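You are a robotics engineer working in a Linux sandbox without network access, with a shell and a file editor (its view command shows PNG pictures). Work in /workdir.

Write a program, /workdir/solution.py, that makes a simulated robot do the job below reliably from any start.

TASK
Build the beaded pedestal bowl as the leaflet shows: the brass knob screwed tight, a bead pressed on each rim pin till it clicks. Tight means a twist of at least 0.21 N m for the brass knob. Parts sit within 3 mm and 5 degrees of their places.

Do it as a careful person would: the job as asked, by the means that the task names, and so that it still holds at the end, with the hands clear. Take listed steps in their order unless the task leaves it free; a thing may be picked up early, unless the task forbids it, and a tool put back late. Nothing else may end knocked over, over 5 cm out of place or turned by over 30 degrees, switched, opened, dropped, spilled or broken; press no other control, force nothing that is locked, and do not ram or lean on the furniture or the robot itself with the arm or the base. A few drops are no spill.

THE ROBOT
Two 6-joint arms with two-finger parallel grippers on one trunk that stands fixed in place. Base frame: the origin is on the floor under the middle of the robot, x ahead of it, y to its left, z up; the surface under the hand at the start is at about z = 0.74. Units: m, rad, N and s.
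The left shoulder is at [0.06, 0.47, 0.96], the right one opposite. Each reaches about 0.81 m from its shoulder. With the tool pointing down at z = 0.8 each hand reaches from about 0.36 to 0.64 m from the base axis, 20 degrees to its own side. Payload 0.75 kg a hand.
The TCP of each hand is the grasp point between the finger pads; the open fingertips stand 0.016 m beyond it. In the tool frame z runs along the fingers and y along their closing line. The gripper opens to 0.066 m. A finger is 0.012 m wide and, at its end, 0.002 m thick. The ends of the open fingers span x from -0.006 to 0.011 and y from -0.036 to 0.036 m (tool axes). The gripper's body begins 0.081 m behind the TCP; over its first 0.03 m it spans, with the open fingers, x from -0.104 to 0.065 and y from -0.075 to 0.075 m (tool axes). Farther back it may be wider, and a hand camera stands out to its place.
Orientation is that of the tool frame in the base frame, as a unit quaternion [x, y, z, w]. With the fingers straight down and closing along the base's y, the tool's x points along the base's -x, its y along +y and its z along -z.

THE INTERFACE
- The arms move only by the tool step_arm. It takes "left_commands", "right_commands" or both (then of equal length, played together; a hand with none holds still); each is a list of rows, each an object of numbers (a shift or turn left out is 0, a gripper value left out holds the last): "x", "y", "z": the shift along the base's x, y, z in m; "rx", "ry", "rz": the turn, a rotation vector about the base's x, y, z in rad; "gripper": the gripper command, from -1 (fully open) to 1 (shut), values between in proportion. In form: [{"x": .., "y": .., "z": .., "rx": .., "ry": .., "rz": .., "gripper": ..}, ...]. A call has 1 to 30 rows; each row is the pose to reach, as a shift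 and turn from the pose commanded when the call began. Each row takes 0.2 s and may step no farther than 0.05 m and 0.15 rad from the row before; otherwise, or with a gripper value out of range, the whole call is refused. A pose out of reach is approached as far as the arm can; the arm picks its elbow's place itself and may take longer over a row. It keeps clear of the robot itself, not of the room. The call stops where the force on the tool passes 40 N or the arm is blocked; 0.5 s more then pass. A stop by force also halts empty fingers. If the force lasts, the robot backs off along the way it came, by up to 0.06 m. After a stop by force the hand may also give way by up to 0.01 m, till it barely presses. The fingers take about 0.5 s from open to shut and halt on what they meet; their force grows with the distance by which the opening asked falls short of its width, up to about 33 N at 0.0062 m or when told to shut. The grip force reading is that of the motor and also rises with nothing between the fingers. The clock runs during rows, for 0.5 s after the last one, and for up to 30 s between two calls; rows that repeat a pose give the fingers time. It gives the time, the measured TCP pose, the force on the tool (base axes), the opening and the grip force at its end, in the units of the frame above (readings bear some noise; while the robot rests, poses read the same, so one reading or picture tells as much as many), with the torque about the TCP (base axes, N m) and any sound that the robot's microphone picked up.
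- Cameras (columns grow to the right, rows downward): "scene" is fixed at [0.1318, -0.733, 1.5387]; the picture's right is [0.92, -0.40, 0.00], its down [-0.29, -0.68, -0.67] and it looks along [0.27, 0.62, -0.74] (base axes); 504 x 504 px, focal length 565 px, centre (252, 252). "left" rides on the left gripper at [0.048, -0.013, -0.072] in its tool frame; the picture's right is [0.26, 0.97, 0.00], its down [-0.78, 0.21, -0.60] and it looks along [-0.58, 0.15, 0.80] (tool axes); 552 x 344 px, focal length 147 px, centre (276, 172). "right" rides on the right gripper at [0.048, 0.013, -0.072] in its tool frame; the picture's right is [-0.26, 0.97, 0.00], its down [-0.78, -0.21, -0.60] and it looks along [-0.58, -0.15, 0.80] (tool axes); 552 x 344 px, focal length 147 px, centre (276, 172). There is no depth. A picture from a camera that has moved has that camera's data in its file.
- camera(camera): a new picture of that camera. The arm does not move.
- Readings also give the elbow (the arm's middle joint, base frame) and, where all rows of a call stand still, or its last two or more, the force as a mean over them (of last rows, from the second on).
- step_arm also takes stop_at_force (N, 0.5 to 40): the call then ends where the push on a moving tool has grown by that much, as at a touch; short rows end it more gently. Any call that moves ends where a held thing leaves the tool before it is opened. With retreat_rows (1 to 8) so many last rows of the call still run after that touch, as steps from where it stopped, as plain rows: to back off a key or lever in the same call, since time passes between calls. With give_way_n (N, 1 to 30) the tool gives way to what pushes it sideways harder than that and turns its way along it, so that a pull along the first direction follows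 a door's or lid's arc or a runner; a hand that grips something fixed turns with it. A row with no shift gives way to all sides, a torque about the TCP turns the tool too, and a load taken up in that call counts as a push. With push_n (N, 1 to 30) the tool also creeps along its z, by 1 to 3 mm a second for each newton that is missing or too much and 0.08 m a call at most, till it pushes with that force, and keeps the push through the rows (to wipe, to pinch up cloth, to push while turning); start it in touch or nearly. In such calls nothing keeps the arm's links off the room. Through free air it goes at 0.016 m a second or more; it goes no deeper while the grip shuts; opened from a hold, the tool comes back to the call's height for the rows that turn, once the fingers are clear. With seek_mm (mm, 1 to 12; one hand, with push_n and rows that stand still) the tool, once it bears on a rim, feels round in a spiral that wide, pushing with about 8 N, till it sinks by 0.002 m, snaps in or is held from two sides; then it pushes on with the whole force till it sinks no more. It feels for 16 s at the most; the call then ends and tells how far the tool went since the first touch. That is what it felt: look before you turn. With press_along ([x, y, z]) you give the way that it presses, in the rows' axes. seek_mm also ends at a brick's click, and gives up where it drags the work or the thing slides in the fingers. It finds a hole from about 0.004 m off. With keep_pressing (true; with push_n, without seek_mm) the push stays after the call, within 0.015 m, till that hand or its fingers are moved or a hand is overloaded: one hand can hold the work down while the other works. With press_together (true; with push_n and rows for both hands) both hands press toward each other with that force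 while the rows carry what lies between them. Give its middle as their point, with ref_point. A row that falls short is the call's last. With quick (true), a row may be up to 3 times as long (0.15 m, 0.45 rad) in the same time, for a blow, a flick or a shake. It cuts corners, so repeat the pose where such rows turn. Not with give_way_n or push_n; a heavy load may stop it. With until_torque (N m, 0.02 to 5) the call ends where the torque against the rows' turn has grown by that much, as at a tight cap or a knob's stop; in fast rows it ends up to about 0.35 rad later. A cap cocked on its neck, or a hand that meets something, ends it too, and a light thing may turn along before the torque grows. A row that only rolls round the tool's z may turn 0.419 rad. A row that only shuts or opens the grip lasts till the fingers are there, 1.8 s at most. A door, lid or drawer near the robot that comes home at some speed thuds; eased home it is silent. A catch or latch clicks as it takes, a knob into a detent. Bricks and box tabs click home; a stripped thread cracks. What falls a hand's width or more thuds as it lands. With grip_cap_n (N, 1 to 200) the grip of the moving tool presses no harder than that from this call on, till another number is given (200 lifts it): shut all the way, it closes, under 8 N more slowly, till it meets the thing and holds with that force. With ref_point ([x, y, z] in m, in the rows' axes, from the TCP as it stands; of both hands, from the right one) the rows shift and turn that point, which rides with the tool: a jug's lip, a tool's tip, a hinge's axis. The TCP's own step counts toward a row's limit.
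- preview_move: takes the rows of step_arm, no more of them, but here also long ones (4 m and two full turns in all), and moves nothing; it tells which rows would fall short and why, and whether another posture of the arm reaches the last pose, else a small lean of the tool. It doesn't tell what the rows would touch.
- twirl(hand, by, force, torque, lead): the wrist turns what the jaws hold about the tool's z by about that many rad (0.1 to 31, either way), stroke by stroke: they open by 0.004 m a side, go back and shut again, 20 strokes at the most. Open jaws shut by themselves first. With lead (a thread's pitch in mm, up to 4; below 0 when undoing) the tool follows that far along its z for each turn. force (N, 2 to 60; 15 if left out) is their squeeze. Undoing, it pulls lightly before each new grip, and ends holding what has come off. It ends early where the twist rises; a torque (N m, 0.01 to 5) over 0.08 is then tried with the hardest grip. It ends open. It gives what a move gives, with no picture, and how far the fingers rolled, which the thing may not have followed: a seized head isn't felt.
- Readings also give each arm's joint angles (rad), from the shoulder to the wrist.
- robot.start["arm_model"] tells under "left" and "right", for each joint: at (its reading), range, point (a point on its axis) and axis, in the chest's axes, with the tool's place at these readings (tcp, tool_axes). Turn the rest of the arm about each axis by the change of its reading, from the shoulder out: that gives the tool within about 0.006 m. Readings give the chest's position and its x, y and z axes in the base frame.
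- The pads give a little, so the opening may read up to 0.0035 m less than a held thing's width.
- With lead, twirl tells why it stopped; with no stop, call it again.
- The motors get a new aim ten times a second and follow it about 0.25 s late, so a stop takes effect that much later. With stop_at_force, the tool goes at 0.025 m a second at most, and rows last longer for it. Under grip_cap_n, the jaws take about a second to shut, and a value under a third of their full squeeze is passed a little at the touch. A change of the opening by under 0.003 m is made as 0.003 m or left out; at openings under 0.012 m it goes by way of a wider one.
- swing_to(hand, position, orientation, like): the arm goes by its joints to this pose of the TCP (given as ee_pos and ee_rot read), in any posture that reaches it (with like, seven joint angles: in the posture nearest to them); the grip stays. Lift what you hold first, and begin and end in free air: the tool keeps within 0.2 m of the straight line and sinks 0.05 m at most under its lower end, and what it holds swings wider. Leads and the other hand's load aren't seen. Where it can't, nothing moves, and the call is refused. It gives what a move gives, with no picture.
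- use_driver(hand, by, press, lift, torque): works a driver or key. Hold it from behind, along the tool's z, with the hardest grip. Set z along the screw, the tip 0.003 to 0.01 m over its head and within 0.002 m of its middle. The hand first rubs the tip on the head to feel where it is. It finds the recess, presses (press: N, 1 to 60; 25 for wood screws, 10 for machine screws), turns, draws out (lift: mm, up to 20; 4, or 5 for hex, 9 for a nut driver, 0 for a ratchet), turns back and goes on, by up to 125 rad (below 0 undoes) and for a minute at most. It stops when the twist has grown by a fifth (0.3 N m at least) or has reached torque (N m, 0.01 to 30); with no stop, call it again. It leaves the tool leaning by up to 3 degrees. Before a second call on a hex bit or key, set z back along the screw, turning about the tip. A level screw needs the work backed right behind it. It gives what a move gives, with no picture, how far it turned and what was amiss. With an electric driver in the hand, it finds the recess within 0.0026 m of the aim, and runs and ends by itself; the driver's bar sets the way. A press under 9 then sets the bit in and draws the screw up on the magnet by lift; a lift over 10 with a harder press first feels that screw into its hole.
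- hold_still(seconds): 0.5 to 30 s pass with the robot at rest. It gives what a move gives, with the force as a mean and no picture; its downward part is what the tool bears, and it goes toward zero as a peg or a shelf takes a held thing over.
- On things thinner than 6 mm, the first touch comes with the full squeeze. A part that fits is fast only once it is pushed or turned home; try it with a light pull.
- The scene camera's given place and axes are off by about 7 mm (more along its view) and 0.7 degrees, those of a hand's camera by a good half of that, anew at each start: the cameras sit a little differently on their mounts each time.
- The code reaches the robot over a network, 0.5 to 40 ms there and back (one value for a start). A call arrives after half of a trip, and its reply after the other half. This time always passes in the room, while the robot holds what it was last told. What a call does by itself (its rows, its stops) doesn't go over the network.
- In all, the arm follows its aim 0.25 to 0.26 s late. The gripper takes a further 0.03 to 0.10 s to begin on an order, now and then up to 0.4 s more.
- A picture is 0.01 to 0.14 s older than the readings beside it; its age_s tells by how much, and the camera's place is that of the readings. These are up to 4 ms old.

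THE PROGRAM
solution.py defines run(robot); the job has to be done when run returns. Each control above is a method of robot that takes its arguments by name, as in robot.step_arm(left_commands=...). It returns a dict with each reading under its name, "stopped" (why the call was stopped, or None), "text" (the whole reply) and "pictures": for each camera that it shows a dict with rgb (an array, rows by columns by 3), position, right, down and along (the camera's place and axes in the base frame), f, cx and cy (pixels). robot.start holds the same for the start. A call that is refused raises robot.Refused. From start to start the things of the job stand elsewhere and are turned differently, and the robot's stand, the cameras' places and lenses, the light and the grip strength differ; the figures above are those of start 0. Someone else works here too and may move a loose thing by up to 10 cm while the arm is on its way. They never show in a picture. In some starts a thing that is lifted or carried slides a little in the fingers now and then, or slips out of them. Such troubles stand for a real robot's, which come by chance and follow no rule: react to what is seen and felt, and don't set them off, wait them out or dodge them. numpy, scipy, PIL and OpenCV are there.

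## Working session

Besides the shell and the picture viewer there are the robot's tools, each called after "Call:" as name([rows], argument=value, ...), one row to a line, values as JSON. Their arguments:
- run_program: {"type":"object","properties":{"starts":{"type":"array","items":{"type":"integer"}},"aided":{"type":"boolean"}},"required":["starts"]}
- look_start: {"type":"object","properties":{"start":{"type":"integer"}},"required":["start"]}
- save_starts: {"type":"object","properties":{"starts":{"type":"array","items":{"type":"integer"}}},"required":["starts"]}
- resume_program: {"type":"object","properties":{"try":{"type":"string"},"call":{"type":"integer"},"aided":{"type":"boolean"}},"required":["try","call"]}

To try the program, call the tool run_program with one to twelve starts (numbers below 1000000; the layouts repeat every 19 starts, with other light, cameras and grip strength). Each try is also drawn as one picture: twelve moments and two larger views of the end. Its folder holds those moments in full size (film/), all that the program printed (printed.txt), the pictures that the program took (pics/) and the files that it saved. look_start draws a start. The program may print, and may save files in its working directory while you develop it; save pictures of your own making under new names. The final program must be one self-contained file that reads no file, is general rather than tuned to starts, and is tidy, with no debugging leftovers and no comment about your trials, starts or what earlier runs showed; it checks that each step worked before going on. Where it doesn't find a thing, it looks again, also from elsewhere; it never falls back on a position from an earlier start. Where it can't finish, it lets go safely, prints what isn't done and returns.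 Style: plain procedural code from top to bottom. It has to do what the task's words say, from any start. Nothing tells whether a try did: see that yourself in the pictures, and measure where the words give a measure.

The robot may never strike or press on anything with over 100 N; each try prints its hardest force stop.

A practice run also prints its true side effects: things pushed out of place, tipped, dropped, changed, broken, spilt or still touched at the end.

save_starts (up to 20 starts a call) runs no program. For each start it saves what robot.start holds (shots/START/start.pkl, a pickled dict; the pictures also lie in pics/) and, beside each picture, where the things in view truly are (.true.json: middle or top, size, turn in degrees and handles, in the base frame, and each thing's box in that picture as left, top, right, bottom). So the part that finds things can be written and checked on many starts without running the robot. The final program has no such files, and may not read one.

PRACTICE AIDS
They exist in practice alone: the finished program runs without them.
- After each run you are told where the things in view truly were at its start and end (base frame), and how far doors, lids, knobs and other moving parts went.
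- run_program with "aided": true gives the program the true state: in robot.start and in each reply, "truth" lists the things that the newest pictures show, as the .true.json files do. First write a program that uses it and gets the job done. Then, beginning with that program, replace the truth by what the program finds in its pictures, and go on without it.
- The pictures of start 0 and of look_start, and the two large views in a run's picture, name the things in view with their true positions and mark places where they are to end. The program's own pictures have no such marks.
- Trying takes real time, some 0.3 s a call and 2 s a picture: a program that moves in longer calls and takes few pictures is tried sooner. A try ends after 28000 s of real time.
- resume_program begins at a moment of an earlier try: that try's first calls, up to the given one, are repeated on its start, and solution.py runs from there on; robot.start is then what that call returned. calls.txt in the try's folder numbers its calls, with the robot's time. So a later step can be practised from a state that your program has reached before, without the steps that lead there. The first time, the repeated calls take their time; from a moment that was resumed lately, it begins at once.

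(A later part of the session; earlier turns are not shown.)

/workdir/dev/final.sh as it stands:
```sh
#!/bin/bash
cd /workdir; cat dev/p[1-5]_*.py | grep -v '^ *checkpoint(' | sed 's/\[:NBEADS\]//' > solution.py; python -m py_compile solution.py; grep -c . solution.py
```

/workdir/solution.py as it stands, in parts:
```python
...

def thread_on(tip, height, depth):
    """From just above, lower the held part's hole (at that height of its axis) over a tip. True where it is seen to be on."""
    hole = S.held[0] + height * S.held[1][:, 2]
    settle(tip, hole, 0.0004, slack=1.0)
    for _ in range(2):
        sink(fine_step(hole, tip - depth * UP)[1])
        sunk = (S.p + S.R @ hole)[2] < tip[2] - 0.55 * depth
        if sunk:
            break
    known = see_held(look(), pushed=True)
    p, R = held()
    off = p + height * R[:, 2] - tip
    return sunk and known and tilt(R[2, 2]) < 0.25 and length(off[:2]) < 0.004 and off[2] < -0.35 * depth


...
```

Call:
run_program(starts=[605,502,603,604,403,510])

```text
start 605: the program ran to its end; ended at 911 s after 576 calls; force stops 0; side effects: none; picture: runs/057_start605/film.png
truly, at the start (base frame, m): marble plinth middle [0.457, -0.158, 0.801], turned -90.0 degrees; flared foot middle [0.322, -0.032, 0.772], turned -90.0 degrees; wooden collar middle [0.307, -0.127, 0.759], turned -90.0 degrees; fluted dish middle [0.458, 0.097, 0.781], turned -90.0 degrees; brass knob middle [0.307, -0.207, 0.756], turned -90.0 degrees; rim bead middle [0.316, -0.297, 0.766], turned -90.0 degrees; rim bead middle [0.316, -0.349, 0.766], turned -90.0 degrees; rim bead middle [0.316, -0.401, 0.766], turned -90.0 degrees; rim bead middle [0.316, -0.453, 0.766], turned -90.0 degrees; rim bead middle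 [0.386, -0.297, 0.766], turned -90.0 degrees; rim bead middle [0.386, -0.349, 0.766], turned -90.0 degrees; rim bead middle [0.386, -0.401, 0.766], turned -90.0 degrees; rim bead middle [0.386, -0.453, 0.766], turned -90.0 degrees; rim bead middle [0.456, -0.298, 0.766], turned -90.0 degrees; rim bead middle [0.456, -0.35, 0.766], turned -90.0 degrees; rim bead middle [0.456, -0.402, 0.766], turned -90.0 degrees
truly, at the end (base frame, m): marble plinth middle [0.455, -0.16, 0.801], turned -91.0 degrees; flared foot middle [0.455, -0.161, 0.79], turned -91.0 degrees; wooden collar middle [0.455, -0.161, 0.829], turned -92.0 degrees; fluted dish middle [0.455, -0.161, 0.877], turned -92.0 degrees; brass knob middle [0.455, -0.16, 0.856], turned -67.0 degrees; rim bead middle [0.316, -0.297, 0.766], turned -90.0 degrees; rim bead middle [0.316, -0.349, 0.766], turned -90.0 degrees; rim bead middle [0.452, -0.24, 0.909], turned -91.0 degrees; rim bead middle [0.534, -0.164, 0.909], turned -150.0 degrees; rim bead middle [0.386, -0.297, 0.766], turned -90.0 degrees; rim bead middle [0.386, -0.349, 0.766], turned -90.0 degrees; rim bead middle [0.525, -0.124, 0.909], turned -105.0 degrees; rim bead middle [0.458, -0.082, 0.909], turned -123.0 degrees; rim bead middle [0.456, -0.297, 0.766], turned -90.0 degrees; rim bead middle [0.456, -0.349, 0.766], turned -90.0 degrees; rim bead middle [0.497, -0.094, 0.909], turned -134.0 degrees
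Not done: bead 5, bead 6, bead 8, bead 9, bead 11, bead 12
wall 1366 cpu 69

start 502: the program ran to its end; ended at 1029 s after 616 calls; force stops 0; side effects: none; picture: runs/057_start502/film.png
truly, at the start (base frame, m): marble plinth middle [0.444, -0.169, 0.801], turned -87.0 degrees; flared foot middle [0.303, -0.051, 0.772], turned -87.0 degrees; wooden collar middle [0.293, -0.146, 0.759], turned -87.0 degrees; fluted dish middle [0.432, 0.086, 0.781], turned -87.0 degrees; brass knob middle [0.296, -0.226, 0.756], turned -87.0 degrees; rim bead middle [0.311, -0.316, 0.766], turned -87.0 degrees; rim bead middle [0.313, -0.367, 0.766], turned -87.0 degrees; rim bead middle [0.316, -0.419, 0.766], turned -87.0 degrees; rim bead middle [0.318, -0.471, 0.766], turned -87.0 degrees; rim bead middle [0.381, -0.312, 0.766], turned -87.0 degrees; rim bead middle [0.383, -0.364, 0.766], turned -87.0 degrees; rim bead middle [0.386, -0.416, 0.766], turned -87.0 degrees; rim bead middle [0.388, -0.468, 0.766], turned -87.0 degrees; rim bead middle [0.451, -0.309, 0.766], turned -87.0 degrees; rim bead middle [0.453, -0.361, 0.766], turned -87.0 degrees; rim bead middle [0.456, -0.413, 0.766], turned -87.0 degrees
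truly, at the end (base frame, m): marble plinth middle [0.443, -0.172, 0.801], turned -89.0 degrees; flared foot middle [0.442, -0.171, 0.79], turned -88.0 degrees; wooden collar middle [0.443, -0.171, 0.829], turned -90.0 degrees; fluted dish middle [0.442, -0.171, 0.877], turned -90.0 degrees; brass knob middle [0.443, -0.172, 0.856], turned -79.0 degrees; rim bead middle [0.31, -0.316, 0.766], turned -87.0 degrees; rim bead middle [0.313, -0.368, 0.766], turned -87.0 degrees; rim bead middle [0.521, -0.171, 0.909], turned -147.0 degrees; rim bead middle [0.38, -0.312, 0.766], turned -87.0 degrees; rim bead middle [0.383, -0.364, 0.766], turned -87.0 degrees; rim bead middle [0.511, -0.131, 0.909], turned -55.0 degrees; rim bead middle [0.442, -0.092, 0.909], turned -110.0 degrees; rim bead middle [0.45, -0.309, 0.766], turned -87.0 degrees; rim bead middle [0.453, -0.361, 0.766], turned -87.0 degrees; rim bead middle [0.482, -0.102, 0.909], turned -180.0 degrees; rim bead middle [0.363, -0.171, 0.909], turned -82.0 degrees
Not done: bead 5, bead 6, bead 8, bead 9, bead 11, bead 12
wall 1393 cpu 86

start 603: the program ran to its end; ended at 1936 s after 1082 calls; force stops 1, the hardest at 41 N; side effects: none; picture: runs/057_start603/film.png
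truly, at the start (base frame, m): marble plinth middle [0.453, -0.147, 0.801], turned -90.0 degrees; flared foot middle [0.318, -0.022, 0.772], turned -90.0 degrees; wooden collar middle [0.303, -0.117, 0.759], turned -90.0 degrees; fluted dish middle [0.453, 0.108, 0.781], turned -90.0 degrees; brass knob middle [0.303, -0.197, 0.756], turned -90.0 degrees; rim bead middle [0.313, -0.287, 0.766], turned -90.0 degrees; rim bead middle [0.313, -0.339, 0.766], turned -90.0 degrees; rim bead middle [0.313, -0.391, 0.766], turned -90.0 degrees; rim bead middle [0.313, -0.443, 0.766], turned -90.0 degrees; rim bead middle [0.383, -0.287, 0.766], turned -90.0 degrees; rim bead middle [0.383, -0.339, 0.766], turned -90.0 degrees; rim bead middle [0.383, -0.391, 0.766], turned -90.0 degrees; rim bead middle [0.383, -0.443, 0.766], turned -90.0 degrees; rim bead middle [0.453, -0.287, 0.766], turned -90.0 degrees; rim bead middle [0.453, -0.339, 0.766], turned -90.0 degrees; rim bead middle [0.453, -0.391, 0.766], turned -90.0 degrees
truly, at the end (base frame, m): marble plinth middle [0.45, -0.147, 0.801], turned -95.0 degrees; flared foot middle [0.449, -0.148, 0.79], turned -95.0 degrees; wooden collar middle [0.449, -0.147, 0.829], turned -95.0 degrees; fluted dish middle [0.45, -0.147, 0.877], turned -95.0 degrees; brass knob middle [0.45, -0.147, 0.856], turned -64.0 degrees; rim bead middle [0.313, -0.287, 0.766], turned -90.0 degrees; rim bead middle [0.313, -0.339, 0.766], turned -90.0 degrees; rim bead middle [0.443, -0.225, 0.909], turned -95.0 degrees; rim bead middle [0.529, -0.154, 0.909], turned -167.0 degrees; rim bead middle [0.383, -0.287, 0.766], turned -90.0 degrees; rim bead middle [0.383, -0.339, 0.766], turned -90.0 degrees; rim bead middle [0.522,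 -0.114, 0.909], turned -120.0 degrees; rim bead middle [0.457, -0.068, 0.909], turned 77.0 degrees; rim bead middle [0.453, -0.287, 0.766], turned -90.0 degrees; rim bead middle [0.453, -0.339, 0.766], turned -90.0 degrees; rim bead middle [0.496, -0.082, 0.909], turned -164.0 degrees
Not done: bead 5, bead 6, bead 8, bead 9, bead 11, bead 12
wall 2447 cpu 228

start 604: the program ran to its end; ended at 1158 s after 681 calls; force stops 0; side effects: none; picture: runs/057_start604/film.png
truly, at the start (base frame, m): marble plinth middle [0.455, -0.15, 0.801], turned -90.0 degrees; flared foot middle [0.32, -0.025, 0.772], turned -90.0 degrees; wooden collar middle [0.305, -0.12, 0.759], turned -90.0 degrees; fluted dish middle [0.456, 0.105, 0.781], turned -90.0 degrees; brass knob middle [0.305, -0.2, 0.756], turned -90.0 degrees; rim bead middle [0.314, -0.29, 0.766], turned -90.0 degrees; rim bead middle [0.314, -0.342, 0.766], turned -90.0 degrees; rim bead middle [0.314, -0.394, 0.766], turned -90.0 degrees; rim bead middle [0.313, -0.446, 0.766], turned -90.0 degrees; rim bead middle [0.384, -0.29, 0.766], turned -90.0 degrees; rim bead middle [0.384, -0.342, 0.766], turned -90.0 degrees; rim bead middle [0.384, -0.394, 0.766], turned -90.0 degrees; rim bead middle [0.383, -0.446, 0.766], turned -90.0 degrees; rim bead middle [0.454, -0.29, 0.766], turned -90.0 degrees; rim bead middle [0.454, -0.342, 0.766], turned -90.0 degrees; rim bead middle [0.454, -0.394, 0.766], turned -90.0 degrees
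truly, at the end (base frame, m): marble plinth middle [0.451, -0.151, 0.801], turned -93.0 degrees; flared foot middle [0.451, -0.151, 0.79], turned -93.0 degrees; wooden collar middle [0.451, -0.151, 0.829], turned -94.0 degrees; fluted dish middle [0.451, -0.151, 0.877], turned -94.0 degrees; brass knob middle [0.451, -0.151, 0.856], turned -68.0 degrees; rim bead middle [0.314, -0.29, 0.766], turned -90.0 degrees; rim bead middle [0.313, -0.342, 0.766], turned -90.0 degrees; rim bead middle [0.446, -0.23, 0.909], turned -94.0 degrees; rim bead middle [0.53, -0.156, 0.909], turned -154.0 degrees; rim bead middle [0.384, -0.29, 0.766], turned -90.0 degrees; rim bead middle [0.383, -0.342, 0.766], turned -90.0 degrees; rim bead middle [0.521, -0.116, 0.909], turned -105.0 degrees; rim bead middle [0.456, -0.072, 0.909], turned -140.0 degrees; rim bead middle [0.454, -0.291, 0.766], turned -90.0 degrees; rim bead middle [0.453, -0.343, 0.766], turned -90.0 degrees; rim bead middle [0.494, -0.085, 0.909], turned -9.0 degrees
Not done: bead 5, bead 6, bead 8, bead 9, bead 11, bead 12
wall 1583 cpu 97

start 403: the program ran to its end; ended at 1096 s after 664 calls; force stops 0; side effects: none; picture: runs/057_start403/film.png
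truly, at the start (base frame, m): marble plinth middle [0.453, -0.16, 0.801], turned -89.0 degrees; flared foot middle [0.316, -0.037, 0.772], turned -89.0 degrees; wooden collar middle [0.303, -0.132, 0.759], turned -89.0 degrees; fluted dish middle [0.449, 0.095, 0.781], turned -89.0 degrees; brass knob middle [0.304, -0.212, 0.756], turned -89.0 degrees; rim bead middle [0.315, -0.302, 0.766], turned -89.0 degrees; rim bead middle [0.316, -0.354, 0.766], turned -89.0 degrees; rim bead middle [0.317, -0.406, 0.766], turned -89.0 degrees; rim bead middle [0.318, -0.458, 0.766], turned -89.0 degrees; rim bead middle [0.385, -0.301, 0.766], turned -89.0 degrees; rim bead middle [0.386, -0.353, 0.766], turned -89.0 degrees; rim bead middle [0.387, -0.405, 0.766], turned -89.0 degrees; rim bead middle [0.388, -0.457, 0.766], turned -89.0 degrees; rim bead middle [0.455, -0.3, 0.766], turned -89.0 degrees; rim bead middle [0.456, -0.352, 0.766], turned -89.0 degrees; rim bead middle [0.457, -0.404, 0.766], turned -89.0 degrees
truly, at the end (base frame, m): marble plinth middle [0.453, -0.168, 0.801], turned -96.0 degrees; flared foot middle [0.453, -0.169, 0.79], turned -91.0 degrees; wooden collar middle [0.453, -0.169, 0.829], turned -97.0 degrees; fluted dish middle [0.453, -0.169, 0.877], turned -96.0 degrees; brass knob middle [0.453, -0.168, 0.856], turned -70.0 degrees; rim bead middle [0.315, -0.302, 0.766], turned -89.0 degrees; rim bead middle [0.316, -0.354, 0.766], turned -89.0 degrees; rim bead middle [0.445, -0.247, 0.909], turned -89.0 degrees; rim bead middle [0.532, -0.178, 0.909], turned -150.0 degrees; rim bead middle [0.385, -0.301, 0.766], turned -89.0 degrees; rim bead middle [0.386, -0.353, 0.766], turned -89.0 degrees; rim bead middle [0.526,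 -0.137, 0.909], turned -103.0 degrees; rim bead middle [0.462, -0.09, 0.909], turned -135.0 degrees; rim bead middle [0.455, -0.3, 0.766], turned -89.0 degrees; rim bead middle [0.456, -0.352, 0.766], turned -89.0 degrees; rim bead middle [0.5, -0.105, 0.909], turned -118.0 degrees
Not done: bead 5, bead 6, bead 8, bead 9, bead 11, bead 12
wall 1540 cpu 97

start 510: the program ran to its end; ended at 974 s after 605 calls; force stops 0; side effects: none; picture: runs/057_start510/film.png
truly, at the start (base frame, m): marble plinth middle [0.457, -0.158, 0.801], turned -90.0 degrees; flared foot middle [0.322, -0.032, 0.772], turned -90.0 degrees; wooden collar middle [0.307, -0.127, 0.759], turned -90.0 degrees; fluted dish middle [0.458, 0.097, 0.781], turned -90.0 degrees; brass knob middle [0.307, -0.207, 0.756], turned -90.0 degrees; rim bead middle [0.316, -0.297, 0.766], turned -90.0 degrees; rim bead middle [0.316, -0.349, 0.766], turned -90.0 degrees; rim bead middle [0.316, -0.401, 0.766], turned -90.0 degrees; rim bead middle [0.315, -0.453, 0.766], turned -90.0 degrees; rim bead middle [0.386, -0.297, 0.766], turned -90.0 degrees; rim bead middle [0.386, -0.349, 0.766], turned -90.0 degrees; rim bead middle [0.386, -0.401, 0.766], turned -90.0 degrees; rim bead middle [0.385, -0.453, 0.766], turned -90.0 degrees; rim bead middle [0.456, -0.298, 0.766], turned -90.0 degrees; rim bead middle [0.456, -0.35, 0.766], turned -90.0 degrees; rim bead middle [0.456, -0.402, 0.766], turned -90.0 degrees
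truly, at the end (base frame, m): marble plinth middle [0.456, -0.163, 0.801], turned -89.0 degrees; flared foot middle [0.456, -0.163, 0.79], turned -89.0 degrees; wooden collar middle [0.456, -0.163, 0.829], turned -89.0 degrees; fluted dish middle [0.455, -0.163, 0.877], turned -89.0 degrees; brass knob middle [0.456, -0.163, 0.856], turned -63.0 degrees; rim bead middle [0.316, -0.297, 0.766], turned -90.0 degrees; rim bead middle [0.316, -0.349, 0.766], turned -90.0 degrees; rim bead middle [0.457, -0.242, 0.909], turned -91.0 degrees; rim bead middle [0.534, -0.162, 0.909], turned -152.0 degrees; rim bead middle [0.386, -0.298, 0.766], turned -90.0 degrees; rim bead middle [0.386, -0.35, 0.766], turned -90.0 degrees; rim bead middle [0.523, -0.122, 0.909], turned -106.0 degrees; rim bead middle [0.456, -0.298, 0.766], turned -90.0 degrees; rim bead middle [0.456, -0.35, 0.766], turned -90.0 degrees; rim bead middle [0.494, -0.094, 0.909], turned -178.0 degrees; rim bead middle [0.376, -0.164, 0.909], turned -82.0 degrees
Not done: bead 5, bead 6, bead 8, bead 9, bead 11, bead 12
wall 1479 cpu 70
```

```bash
cd /workdir && cp dev/final052.txt solution.py; for s in 605 502 603 604 403 510; do echo "== $s thuds $(grep -c thud runs/057_start$s/trace.txt) snaps $(grep -c snap runs/057_start$s/trace.txt)"; grep -E "^(INJ|back_off|thread_on|The |Pin |search|   !! [^N])" runs/057_start$s/trace.txt | sed -n '/INJ/,$p' | sed 's/ tcp .*#/ #/' | cut -c1-110 | tr '\n' ';' | sed 's/INJ/\nINJ/g; s/thread_on/th/g; s/back_off bead/bo/g'; echo; done
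```

```text
== 605 thuds 0 snaps 6

INJ reject 1.1 mm at 57;th True hole [ -0.4   0.  -12.3] #292;bo  rose ['22.9'] #293;th True hole [-0.5  0.1 -7.4] #304;
INJ reject 1.0 mm at 232;th True hole [-0.3  0.3 -8.5] #336;bo  rose ['24.2'] #337;th True hole [-0.5 -0.8 -7.7] #350;
INJ miss 2.3 mm at 189;th True hole [ 1.2 -1.1 -7.6] #384;
INJ reject 1.1 mm at 148;th True hole [ 0.2 -0.8 -7.3] #422;bo  rose ['31.1'] #423;th True hole [-0.3 -0.1 -8.8] #435;
INJ reject 0.9 mm at 241;th True hole [  0.1   1.  -11.7] #464;bo  rose ['23.8'] #465;th True hole [ -0.1  -0.2 -11.1] #478;
INJ miss 2.1 mm at 65;th False hole [-1.3 -1.4 -3.8] #513;bo  rose ['22.8'] #514;search [('bead', array([ 122.8, -167.8,   10. ]), array([0., 0., 1.]))] #540;th True hole [ -0.7   0.1 -10.6] #564;
== 502 thuds 0 snaps 6

INJ reject 1.7 mm at 136;th True hole [-0.3 -1.9 -8.7] #269;bo  rose ['24.6'] #270;th True hole [ -0.8  -0.3 -10.2] #283;
INJ reject 1.4 mm at 225;th True hole [  0.4   0.1 -10.3] #318;bo  rose ['25.8'] #319;th True hole [ -1.1  -2.4 -15. ] #334;
INJ miss 2.2 mm at 346;th False hole [-2.7 -0.2 -4.5] #370;bo  rose ['31.1'] #371;search [('bead', array([ 121. , -278.9,   10. ]), array([0., 0., 1.]))] #396;th True hole [ -1.   -0.4 -11.4] #424;
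INJ reject 1.0 mm at 42;th True hole [-0.8 -0.8 -7.8] #462;bo  rose ['26.3'] #463;th True hole [-0.2 -0.5 -7.6] #476;
INJ reject 1.6 mm at 62;th False hole [-0.8 -1.6 -3.9] #513;bo  rose ['27.6'] #514;search [('bead', array([ 118.5, -167.2,   10. ]), array([0., 0., 1.]))] #539;th True hole [-1.5 -0.8 -9. ] #566;
INJ miss 2.4 mm at 161;th True hole [  1.1  -0.3 -12.7] #605;
== 603 thuds 0 snaps 6

INJ reject 1.2 mm at 126;th True hole [ -0.5  -1.3 -12.5] #254;bo  rose ['26.2'] #255;th True hole [ -1.1  -0.3 -12. ] #271;
INJ reject 0.9 mm at 6;th False hole [ 1.4  0.6 -1.4] #310;bo  rose ['25.3'] #311;search [('bead', array([ 117.9, -167.1,   11. ]), array([-0.11,  0.52,  0.84]))] #336;search [('bead', array([  96.6, -223.7,   10. ]), array([0., 0., 1.]))] #410;th False hole [-0.2 -1.2 -5.4] #437;bo  rose ['26.1'] #438;th True hole [-0.6 -1.3 -6.5] #452;search [('bead', array([ 123.7, -127.2,   11.3]), array([-0.08,  1.  , -0.03]))] #503;search [('bead', array([ 115.1, -131.1,   11.2]), array([-0.65,  0.45,  0.62]))] #538;search [('bead', array([ 120.2, -138. ,   10.9]), array([-0.2 , -0.46,  0.87]))] #571;search [('bead', array([ 124.9, -259.2,   10. ]), array([0., 0., 1.]))] #604;th True hole [-0.1 -1.  -9.3] #630;
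INJ miss 2.7 mm at 55;th False hole [-1.6 -1.5 -2.2] #666;bo  rose ['31.8'] #667;search [('bead', array([ 143. , -160.4,   11.2]), array([-0.49, -0.81,  0.31]))] #692;search [('bead', array([ 120.4, -166.2,   10. ]), array([0., 0., 1.]))] #731;th True hole [ -0.8  -0.2 -11.2] #752;   !! stopped in row 2 (right hand): the force on the tool passed its limit at 41 N (the readings are from aft;search [('bead', array([ 122.3, -130.1,   11.2]), array([-0.87,  0.49,  0.02]))] #808;search [('bead', array([ 120.3, -127.3,   11.2]), array([-0.49,  0.73,  0.47]))] #842;search [('bead', array([ 119.9, -129.6,   11.2]), array([ 0.85, -0.14,  0.51]))] #876;search [('bead', array([ 124.3, -127.5,   10. ]), array([0., 0., 1.]))] #911;th True hole [ -0.9  -0.5 -10.4] #938;
INJ reject 1.5 mm at 31;th True hole [-1.2 -0.7 -9.4] #974;bo  rose ['25.8'] #975;th True hole [ -1.2  -0.6 -10.6] #985;
INJ reject 0.9 mm at 243;th True hole [ -0.2   0.4 -10.8] #1020;bo  rose ['23.1'] #1021;th True hole [-0.3 -0.  -7. ] #1031;
INJ miss 2.1 mm at 64;th True hole [-1.  -1.  -5.9] #1072;
== 604 thuds 0 snaps 6

INJ reject 1.6 mm at 258;th True hole [-0.4  1.5 -8. ] #267;bo  rose ['28.2'] #268;th True hole [-0.8 -0.2 -8.7] #279;
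INJ reject 0.8 mm at 116;th True hole [  0.   -1.  -14.2] #307;bo  rose ['24.3'] #308;th True hole [-0.4 -0.8 -9.4] #322;
INJ miss 2.7 mm at 166;th False hole [ 1.  -0.4 -2.8] #358;bo  rose ['27.9'] #359;search [('bead', array([ 118. , -165.5,   11. ]), array([-0.23,  0.83,  0.51]))] #384;search [('bead', array([ 119.8, -277. ,   10. ]), array([0., 0., 1.]))] #419;th True hole [ -0.2  -1.1 -10.9] #447;
INJ reject 1.2 mm at 28;th True hole [ -1.3  -1.  -13.3] #485;bo  rose ['27.1'] #486;th True hole [-0.3 -0.6 -8.7] #503;
INJ reject 1.1 mm at 169;th True hole [  0.2  -0.8 -10.5] #534;bo  rose ['23.5'] #535;th True hole [-0.3 -0.1 -6.9] #549;
INJ miss 2.9 mm at 355;th False hole [-1.3 -0.4 -3.3] #579;bo  rose ['27.6'] #580;search [('bead', array([ 122.4, -163.5,   11.1]), array([-0.06,  0.52,  0.85]))] #605;search [('bead', array([ 120.6, -277.6,   10. ]), array([0., 0., 1.]))] #641;th True hole [-0.6  0.  -9. ] #668;
== 403 thuds 0 snaps 6

INJ reject 1.7 mm at 164;th True hole [  0.3  -0.6 -10.2] #280;bo  rose ['24.1'] #281;th True hole [-0.4 -0.3 -8.8] #297;
INJ reject 1.3 mm at 308;th True hole [ -1.6  -0.5 -12.1] #327;bo  rose ['24.3'] #328;th True hole [ -0.8  -1.  -10.7] #339;
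INJ miss 2.7 mm at 149;th False hole [ 1.2 -0.8 -3.3] #378;bo  rose ['29.2'] #379;search [('bead', array([ 119.4, -165.6,   10.9]), array([-0.17,  0.51,  0.84]))] #403;search [('bead', array([ 121.3, -164.5,   10. ]), array([0.01, 0.05, 1.  ]))] #438;th True hole [ -0.5  -0.8 -11.9] #461;
INJ reject 1.2 mm at 296;th True hole [ -1.2   0.4 -10.8] #500;bo  rose ['26.3'] #501;th True hole [-1.  -0.8 -8.7] #512;
INJ reject 1.5 mm at 279;th True hole [ -1.    0.6 -11.7] #548;bo  rose ['23.8'] #549;th True hole [ -1.1  -0.6 -10.7] #562;
INJ miss 2.7 mm at 68;th False hole [-2.  -1.5 -4.1] #596;bo  rose ['24.2'] #597;search [('bead', array([ 122.2, -166.8,   10. ]), array([0., 0., 1.]))] #623;th True hole [ -0.9  -0.1 -13.2] #650;
== 510 thuds 0 snaps 6

INJ reject 1.2 mm at 281;th True hole [ -1.2   1.8 -12.5] #270;bo  rose ['27.2'] #271;th True hole [-0.6  0.4 -9.6] #288;
INJ reject 0.9 mm at 84;th True hole [-0.4 -1.  -9.4] #325;bo  rose ['24.5'] #326;th True hole [ -0.7  -0.5 -12.7] #339;
INJ miss 2.7 mm at 360;th False hole [-2.6 -1.1 -4.2] #379;bo  rose ['31.7'] #380;th True hole [ 0.9 -1.1 -8. ] #393;
INJ reject 1.0 mm at 99;th True hole [  0.1  -1.6 -10. ] #433;bo  rose ['24.5'] #434;th True hole [-0.6 -0.5 -8.6] #449;
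INJ reject 0.8 mm at 276;th True hole [ -0.9   0.1 -10.8] #486;bo  rose ['25.4'] #487;th True hole [-0.7 -0.5 -5.9] #501;
INJ miss 2.6 mm at 121;th False hole [ 0.4  1.5 -1.6] #540;bo  rose ['27.5'] #541;search [('bead', array([ 121. , -165.3,   10. ]), array([0., 0., 1.]))] #569;th True hole [ 0.1 -0.2 -6.7] #594;
```

```bash
cd /workdir && awk '{n=$NF; sub("#","",n); if (n+0>=305 && n+0<=500) print}' runs/057_start603/trace.txt | grep -v "^settle" | cut -c1-190 | head -90; echo ......; awk '{n=$NF; sub("#","",n); if (n+0>=750 && n+0<=812) print}' runs/057_start603/trace.txt | cut -c1-260
```

```text
see_held True held [-4.4 -0.3 13.3] tilt [ 7.1 31.7] last sw 0.02 out 0.95 ring nan pins nan n 54 #310
thread_on False hole [ 1.4  0.6 -1.4] tcp [ 56.9  79.  179. ] w 20.6 F [-1.6, -0.3, 6.6]  #310
back_off bead  rose ['25.3'] tcp [ 58.8  78.3 204.3] w 20.4 F [2.1, 1.4, -3.3]  #311
see_held True held [-5.9 -1.8 10.6] tilt [15.8 45.1] last sw 0.04 out 1.00 ring 0.06 pins nan n 70 #312
plan_rest tcp [ 123. -172.   15.] lean [35. 13.] tilt 39 #312
let_go tcp [ 121.  -173.7   14.2] w 36.0 F [-5.0, -1.3, 5.7]  #318
places_round bead [ 119. -172.    0.] -> [[118, -167, 0], [118, -170, 10]] #327
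fit_any_way 3 views centre [ 117.9 -167.1   11. ] axis [-0.11  0.52  0.84] sw -0.06 out 1.00 ring 1.00 pins nan n 220 #336
search [('bead', array([ 117.9, -167.1,   11. ]), array([-0.11,  0.52,  0.84]))] #336
plan_grip bead None #336
plan_grip bead lean [3. 1.] yaw -78 #336
confirm bead True p [ 119.  -172.4    2.6] tilt [-6.2 30. ] sw -0.02 out 1.00 ring nan pins nan n 87 #339
confirm bead True p [ 118.8 -172.2    2.6] tilt [-6.2 30. ] sw -0.11 out 1.00 ring nan pins nan n 76 #341
see_held True held [-2.6 -0.1 16.7] tilt [-6.2 29.6] last sw 0.02 out 0.89 ring 0.88 pins nan n 78 #347
plan_rest tcp [ 122. -274.   16.] lean [-31.  10.] tilt 2 #347
let_go tcp [ 122.1 -274.8   15.3] w 36.0 F [1.2, 0.1, 6.2]  #354
places_round bead [ 119. -281.    0.] -> [[118, -282, 0], [118, -279, 10]] #364
fit_any_way None #374
fit_any_way None #383
places_round bead [ 52.  -0. 100.] -> [] #390
places_round bead [  90. -300.    0.] -> [[98, -223, 0], [98, -223, 10]] #399
fit_any_way 3 views centre [  96.6 -223.7   10.3] axis [ 0. -0.  1.] sw -0.09 out 1.00 ring 1.00 pins nan n 264 #410
search [('bead', array([  96.6, -223.7,   10. ]), array([0., 0., 1.]))] #410
plan_grip bead lean [13. 12.] yaw -47 #410
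confirm bead True p [  96.7 -223.7   -0. ] tilt [-0. -0.] sw -0.08 out 1.00 ring 1.00 pins nan n 88 #413
confirm bead True p [  96.7 -223.7   -0. ] tilt [-0.  0.] sw -0.13 out 1.00 ring 1.00 pins nan n 85 #415
see_held True held [-1.  0. 20.] tilt [-1.1 -0.1] last sw -0.03 out 0.92 ring 1.00 pins nan n 82 #421
plan_pin pin 3 lean [19.  0.] yaw -92 #421
see_held True held [-0.9 -0.  20.1] tilt [-0.1 -0.5] last sw 0.23 out 0.88 ring 1.00 pins nan n 79 #424
see_stack True yaw -1.8 p [51.7  0.1 95.5] tilt [-0.1 -0. ] sw -0.20 out 0.95 ring 1.00 pins 0.82 n 139 #424
see_held True held [-1.1 -0.1 20.1] tilt [ 0.4 -0.3] last sw 0.16 out 0.90 ring 1.00 pins nan n 81 #426
see_held True held [-1.1 -0.2 20.2] tilt [-0.1  0.2] last sw 0.16 out 0.89 ring 1.00 pins nan n 80 #428
see_stack False yaw -13.8 p [51.7  0.1 95.5] tilt [0. 0.] sw 0.00 out nan ring nan pins nan n 0 #428
see_held True held [-4.2 -0.5 17.4] tilt [ 2.7 20.3] last sw 0.05 out 0.95 ring nan pins nan n 58 #437
thread_on False hole [-0.2 -1.2 -5.4] tcp [ 54.9  76.4 178.9] w 20.4 F [-5.8, -5.4, 10.6]  #437
back_off bead  rose ['26.1'] tcp [ 56.7  72.8 204.9] w 20.4 F [1.8, 0.7, -5.6]  #438
see_held True held [-3.9 -0.7 17.4] tilt [ 0.6 -2.6] last sw 0.04 out 0.89 ring 0.94 pins nan n 79 #439
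see_held True held [-3.8 -0.6 17.6] tilt [ 2.7 17.5] last sw 0.23 out 0.92 ring 1.00 pins nan n 82 #442
see_stack True yaw -6.1 p [48.2  2.2 95.2] tilt [-0.  0.] sw -0.24 out 0.95 ring 1.00 pins 0.77 n 132 #442
see_held True held [-4.  -0.6 17.8] tilt [-0.9 -0.5] last sw 0.14 out 0.89 ring 1.00 pins nan n 80 #444
see_held True held [-4.1 -0.7 18. ] tilt [-0.5 -0.6] last sw 0.09 out 0.94 ring 1.00 pins nan n 84 #446
see_stack False yaw -18.1 p [48.2  2.2 95.5] tilt [0. 0.] sw 0.00 out nan ring nan pins nan n 0 #446
see_held True held [-5.2 -0.6 15.7] tilt [ 1.1 12.3] last sw 0.12 out 0.93 ring nan pins nan n 62 #452
thread_on True hole [-0.6 -1.3 -6.5] tcp [ 56.4  74.4 175.7] w 20.4 F [-5.1, -4.3, 6.6]  #452
let_go tcp [ 57.   73.7 170.5] w 36.5 F [-0.7, -1.1, 2.5]  #453
see_stack True yaw -6.4 p [47.8  2.2 94.8] tilt [-0.1 -0. ] sw -0.23 out 0.91 ring 1.00 pins 1.00 n 91 #457
press_bead pin 3 t 833 #468
confirm bead True p [ 56.8  79.3 152.5] tilt [0. 0.] sw 0.15 out 0.96 ring nan pins nan n 85 #470
plan_grip bead None #470
plan_grip bead lean [  0. -45.] yaw -0 #470
confirm bead True p [ 57.2  79.3 172.5] tilt [-0. -0.] sw 0.15 out 0.97 ring nan pins nan n 82 #473
confirm bead True p [ 56.6  79.6 172.5] tilt [-0. -0.] sw 0.01 out 0.98 ring nan pins nan n 62 #475
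see_held False held [-5.  -0.   1.8] tilt [ 0.7 -0.9] last sw -0.11 out 0.86 ring 0.00 pins nan n 62 #480
plan_rest tcp [ 120. -132.   17.] lean [33.  0.] tilt 103 #480
let_go tcp [ 122.6 -132.4   15.7] w 36.5 F [-6.3, -0.2, 3.2]  #486
places_round bead [ 121. -136.    0.] -> [[123, -128, 0], [123, -131, 10]] #495
......
settle miss [-0.  -0.2  0.5] step [ 1.3  1.1 -1.1] tcp [-32.5   3.5 185. ] w 20.6 F [-2.0, -2.0, 0.8]  #750
see_held True held [ 0.2 -0.3 19.1] tilt [0.8 0.1] last sw 0.18 out 0.97 ring 1.00 pins nan n 86 #752
thread_on True hole [ -0.8  -0.2 -11.2] tcp [-32.9   3.7 173.5] w 20.6 F [-1.2, -0.3, 1.8]  #752
let_go tcp [-32.6   3.1 171.2] w 36.5 F [-3.1, -2.8, 0.2]  #753
see_stack True yaw -6.0 p [47.1  1.2 95.6] tilt [ 0. -0.] sw -0.19 out 0.93 ring 1.00 pins 0.92 n 125 #757
settle miss [0.6 0.1 8.5] step [18.4  1.6 -0.7] tcp [-33.2  11.5 198. ] w 0.0 F [-4.0, -4.2, 0.1]  #760
   !! stopped in row 2 (right hand): the force on the tool passed its limit at 41 N (the readings are from after the stop); the commanded pose is now the measured one None tcp [-34.2  12.1 189.1] w 0.0 F [1.8, 2.1, 2.6] STOP #768
press_bead pin 6 t 1397 #769
confirm bead True p [-31.9   8.6 152.5] tilt [-0. -0.] sw 0.10 out 0.93 ring nan pins nan n 83 #773
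plan_grip bead None #773
plan_grip bead lean [45. -0.] yaw 90 #773
confirm bead True p [-31.3   8.4 172.5] tilt [ 0. -0.] sw -0.18 out 0.97 ring nan pins nan n 63 #777
confirm bead True p [-31.4   9.4 172.5] tilt [ 0. -0.] sw -0.22 out 0.95 ring nan pins nan n 61 #779
settle miss [0.2 0.2 1.1] step [ 2.2 -1.9  0.3] tcp [-31.2   4.9 172.6] w 36.7 F [1.3, 1.3, -4.7]  #781
see_held False held [-2.8 -0.2  3.4] tilt [ 1.1 -0.3] last sw -0.19 out 0.94 ring 0.00 pins nan n 68 #784
plan_rest tcp [ 120. -135.   17.] lean [33.  0.] tilt 102 #784
let_go tcp [ 121.1 -136.4   15.6] w 36.5 F [1.1, -0.2, 3.0]  #791
places_round bead [ 121. -136.    0.] -> [[123, -131, 0], [120, -134, 10]] #800
fit_any_way 3 views centre [ 122.3 -130.1   11.2] axis [ 0.87 -0.49 -0.02] sw -0.19 out 0.99 ring nan pins nan n 198 #808
search [('bead', array([ 122.3, -130.1,   11.2]), array([-0.87,  0.49,  0.02]))] #808
plan_grip bead None #808
plan_grip bead lean [6. 6.] yaw -45 #808
confirm bead True p [ 131.2 -135.    11. ] tilt [-49.8  28.3] sw -0.10 out 0.97 ring nan pins nan n 64 #811
```

```bash
cd /workdir && sed -n 936,1112p solution.py
```

```text
def turning_grips(item):
    """Attitudes for moving a small part to a free spot; each costs by how far from upright the part would be there."""
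    axis, ups = item.R[:, 2], np.array([attitude(0.0, pitch)[2] for pitch in TURNING_PITCHES])
    choices = [(pitch, attitude(np.arctan2(axis[1], axis[0]) + yaw, pitch))
               for yaw in np.arange(24) * np.pi / 12 for pitch in TURNING_PITCHES]
    return [(4 * tilt(ups @ R.T @ axis).min() + 0.5 * abs(pitch), R) for pitch, R in choices
            if item.part is BEAD or item.part in (KNOB, COLLAR) and abs(R[:, 1] @ axis) < 0.15]


def plan_grip(item, grips, least_room):
    """The best of these attitudes that is within reach and clear of the other things, or None."""
    but = [item] + [t for t in S.things if t.part is RACK and centre(item)[2] > 1.7 * RACK.height]
    best = cheapest([(cost, grip_pose(item, R), R) for cost, R in grips], opening_for(item.part), but, least_room)


def free_spots(item):
    """A few places on the mat, well apart, with room for a thing."""
    spots, out = lattice((-0.11, 0.12), (-0.3, 0.3), (0.005, 0.005), 0.02)[::2], []
    room = np.min([room_at(spots + z * UP, [item]) for z in (0.0, 0.15)]
                  + [MAT_HALF[0] + 0.03 - abs(spots[:, 0])], 0) - item.part.radius
    for i in np.argsort(0.05 * np.linalg.norm(spots - [0.0, -0.1, 0.0], axis=1) - np.minimum(room, 0.05)):
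        if room[i] > 0.015 and all(length(spots[i] - other) > 0.1 for other in out):
            out.append(spots[i])
    return out[:4]


def plan_rest():
    """A pose that puts the load down on a free spot, as near upright as the hand can bring it; or None."""
    part, spots, choices = S.carried.part, free_spots(S.carried), []
    for R in (turn(yaw * UP) @ S.R @ turn([0, by, 0])
              for yaw in np.arange(12) * np.pi / 6 for by in np.radians(np.arange(-90, 91, 6))):
        body = (S.held[0] + (part.bulk if part is DISH else part.skin) @ S.held[1].T) @ R.T
        lowest = min(body[:, 2].min(), (JAW @ R[2]).min() - 0.001)
        if R[2, 2] < -0.65:
            choices += [(4 * tilt((R @ S.held[1])[2, 2]), at_height(spot - body.mean(0), -lowest), R) for spot in spots]
    return cheapest(choices, opening_for(part), [S.carried])


# ---------------------------------------------------------------- finding

def convincing(fit, least=0.6):
    return fit.outline > least and not np.fmax(fit.ring, fit.pins) < 0.5 and fit.count >= 10 and abs(fit.swell) < 1.1 * fit.outline


def best_fit(fits):
    return max(fits, key=lambda fit: fit.count)


def yaw_of(R):
    return float(np.arctan2(R[1, 0], R[0, 0]))


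def loose(part):
    return [t for t in S.things if t.part is part and not t.placed]


def forget(item):
    """A thing is not where it was thought to be; the search for it will begin there."""
    S.things = [t for t in S.things if t is not item]
    S.lost = item


def other_way_up(bead):
    """A bead has a top, but looks the same either way up: from now on take its other end for the top."""
    bead.p, bead.R, bead.placed = bead.p + BEAD.height * bead.R[:, 2], bead.R * [1, -1, -1], False


def take_stock(views):
    """Find the parts as they are laid out: standing on the mat, the beads in rows on their racks."""
    for part in (PLINTH, FOOT, COLLAR, DISH, KNOB, BEAD):
        lift, most = (RACK.height, 12) if part is BEAD else (0.0, 1)
        turns = np.arange(-2, 2) * np.pi / 24 if part is DISH else [0.0]
        spread = [0.004, 0.004, 0.002, 1e-4, 1e-4, 0.05 if part is DISH else 1e-4]
        fits = [best_fit(fit_part(views, part, p, turn(a * UP), spread) for a in turns)
                for p, score in likely_places(views, part, (0.0, 0.0), MAT_HALF + 0.05, lift, most + 3) if score > 0.25]
        for fit in sorted(filter(convincing, fits), key=lambda fit: -fit.outline):
            if len(loose(part)) < most and all(length((fit.p - t.p)[:2]) > 0.8 * (part.radius + t.part.radius) for t in S.things):
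                thing(part, at_height(fit.p, ground(fit.p) + lift), fit.R)
    pegs = [at_height(t.p, 0.0) for t in loose(BEAD)]
    for p in pegs if len(pegs) > 1 else []:
        along = sorted((other - p for other in pegs), key=length)[1]
        for share in (-0.4, -0.13, 0.13, 0.4):
            thing(RACK, p + share * along)


def confirm(item, view):
    """Is the thing where it is thought to be? A loose thing's place is brought up to date."""
    fit = fit_part([view], item.part, item.p, item.R, [0.003, 0.003, 0.0002, 1e-4, 1e-4, 0.02 if item.part is DISH else 1e-4])
    if item.placed or item.R[2, 2] < 0.9:
        fit.ring = np.nan
    there = convincing(fit, 0.55) and not (item.placed and length(fit.p - item.p) > 0.004)
    if there and not item.placed:
        item.p, item.R = at_height(fit.p, item.p[2]), fit.R
    return there


def views_round(p, distance):
    """Pictures of a place from up to three sides, the fingers about so far from it."""
    taken = []
    for _ in range(3):
        choices = []
        for yaw in heading(p) + np.arange(-5, 6) * np.pi / 6:
            alike = max([np.cos(2 * (yaw - other)) for other in taken], default=0.0)
            for pitch, more in ((0.3, 0.0), (0.3, 0.06), (0.0, 0.06), (0.6, 0.06), (0.1, 0.13), (0.6, 0.13)):
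                R = attitude(yaw, pitch)
                tcp = p - (distance + more) * R[:, 2]
                if room_at(np.linspace(p + 0.012 * UP, camera_on(tcp, R)[0], 25)[3:]).min() > 0:
                    choices.append((1.5 * max(alike + 0.5, 0.0) + 10 * more + abs(pitch - 0.3), tcp, R))
        pose = cheapest(choices, OPENING, least_room=0.012)
        if pose is None:
            return
        taken.append(lean_and_yaw(pose[1])[1])
        travel(*pose, OPENING)
        yield look(learn=True)


def fit_any_way(views, part, p):
    """Fit a part near a place on the ground, whichever way it lies there; None where it is not there."""
    fits = []
    for lean in np.radians(part.tilts):
        sides = np.arange(-2, 2) * np.pi / 24 if part is DISH else np.arange(12 if np.sin(lean) > 0.1 else 1) * np.pi / 6
        for R in (turn(side * UP) @ turn([0, lean, 0]) for side in sides):
            start = at_height(p - part.hold * R[:, 2], p[2] - (part.bulk if part is DISH else part.skin).dot(R[2]).min())
            fits += [fit_part(views, part, start + rise * UP, R, [0.004, 0.004, 0.003, 0.1, 0.1, 0.2])
                     for rise in (0.0, -0.005, 0.005)]
    return max((fit for fit in fits if convincing(fit, 0.7)), default=None,
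               key=lambda fit: fit.outline + 0.2 * np.nan_to_num([fit.ring, fit.pins], nan=0.5).sum())


def is_free(part, p):
    """Could the part stand here without being inside a known thing?"""
    return room_at(p[None] + min(part.hold, 0.012) * UP, [S.dish])[0] > 0.3 * part.radius


def places_round(part, spot):
    """Where the part may be, the likeliest first, by pictures of a spot on the ground or in the dish."""
    if spot[2] > 0:
        views, half, lifts = list(views_round(spot, 0.06)), 0.05, [spot[2]]
    else:
        cover = [(DISH, S.dish.p, S.dish.R)] if S.dish else []
        views, half, lifts = [without(view, cover) for view in views_round(spot, 0.14)], 0.16, [0.0, RACK.height][:1 + (part is BEAD)]
    places = [found for lift in lifts for found in likely_places(views, part, spot[:2], (half, half), lift, 25)]
    return [p for p, score in sorted(places, key=lambda found: -found[1]) if score > 0.36 and is_free(part, p)]


def search(part):
    """Look for a part round the place where it was lost, then in the dish, then all over the table within reach."""
    near, axis = (at_height(S.lost.p, 0.0), S.lost.R[:, 2]) if S.lost else (np.zeros(3), UP)
    S.lost = None
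    spots = sorted(lattice((-0.07, 0.09), (-0.3, 0.26), (0.0, 0.0), 0.3)[::2], key=lambda spot: length(spot - near))
    bowls = [t.p + DISH_FLOOR * UP for t in S.things if t.part is DISH and part is not FOOT and part is not PLINTH]
    tried = []
    for spot in [near] + bowls + spots:
        for p in [p for p in places_round(part, spot) if all(length(p - other) > 0.01 for other in tried)][:2]:
            tried.append(p)
            views = list(views_round(p + part.hold * UP, 0.03 + part.radius))
            fit = fit_any_way(views, part, p) if views else None
            if fit and is_free(part, fit.p + part.hold * (fit.R[:, 2] - UP)):
                item = thing(part, fit.p, fit.R, strayed=True)
                if tilt(fit.R[2, 2]) < 0.05 and abs(fit.p[2] - ground(fit.p)) < 0.002:   # it stands flat
                    item.p, item.R = at_height(centre(item), ground(fit.p)), turn(yaw_of(fit.R) * UP)
                if part is BEAD and fit.R[:, 2] @ axis < 0:
                    other_way_up(item)
                return


def find(part):
    """A loose part of this kind: one that has strayed, else the one farthest from the plinth."""
    if S.lost or not loose(part):
        search(part)
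    if not loose(part):
        raise Trouble('the %s was not found' % part.name)
    return max(loose(part), key=lambda t: (t.strayed, S.plinth and length(t.p - S.plinth.p)))
```

```bash
cd /workdir && dev/final.sh && cp solution.py dev/final058.txt && mkdir -p dev/bak058 && cp dev/p[1-5]_*.py dev/bak058/ && diff dev/final052.txt solution.py; grep -nE "open\(|pickle|truth|checkpoint|INJ|NBEADS|/workdir" solution.py; awk 'length>135' solution.py | wc -l; python -m pyflakes solution.py 2>&1 | head
```

```text
1288
722c722,723
<     agree = (abs(miss - J @ step) < 0.9) & (quality > 0.25)
---
>     glare = np.clip(swell, 0.0, 0.6) * (kind == 2)   # light that swells a part narrows its hole
>     agree = (abs(miss - J @ step + glare) < 0.9) & (quality > 0.25)
978a980,982
> HOLE_SEEN = 0.5   # more than this share of a held bead's hole must show; the pin's shining tip may hide the rest
> 
> 
1140c1144
<         fit = max([other for other in [fit] + fits if other.ring > 0.6], key=likeness, default=fit)
---
>         fit = max([other for other in [fit] + fits if other.ring > HOLE_SEEN], key=likeness, default=fit)
1153c1157
<     return part is not BEAD or seen and fit.ring > 0.6
---
>     return part is not BEAD or seen and fit.ring > HOLE_SEEN
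1345c1349,1352
<     """Lift the held part off a tip. Caught on it askew, it would pull the bowl along, so it is first turned upright."""
---
>     """Lift the held part off a tip. Caught on it askew, it would pull the bowl along, so it is first turned upright.
> 
>     Where the hand falls short, a bead is still wedged on its pin; it is rocked to either side till it comes free.
>     """
1348a1356,1360
>     mouth = p + rise * UP + R @ S.held[0]
>     for angle in (0.25, -0.25):
>         if S.carried.part is BEAD and mouth[2] - held()[0][2] > 0.35 * rise:
>             rocked = turn(angle * R[:, 1]) @ R
>             move((mouth - rocked @ S.held[0], rocked), step=0.015, free=False)
0
python3.13: No module named pyflakes
```

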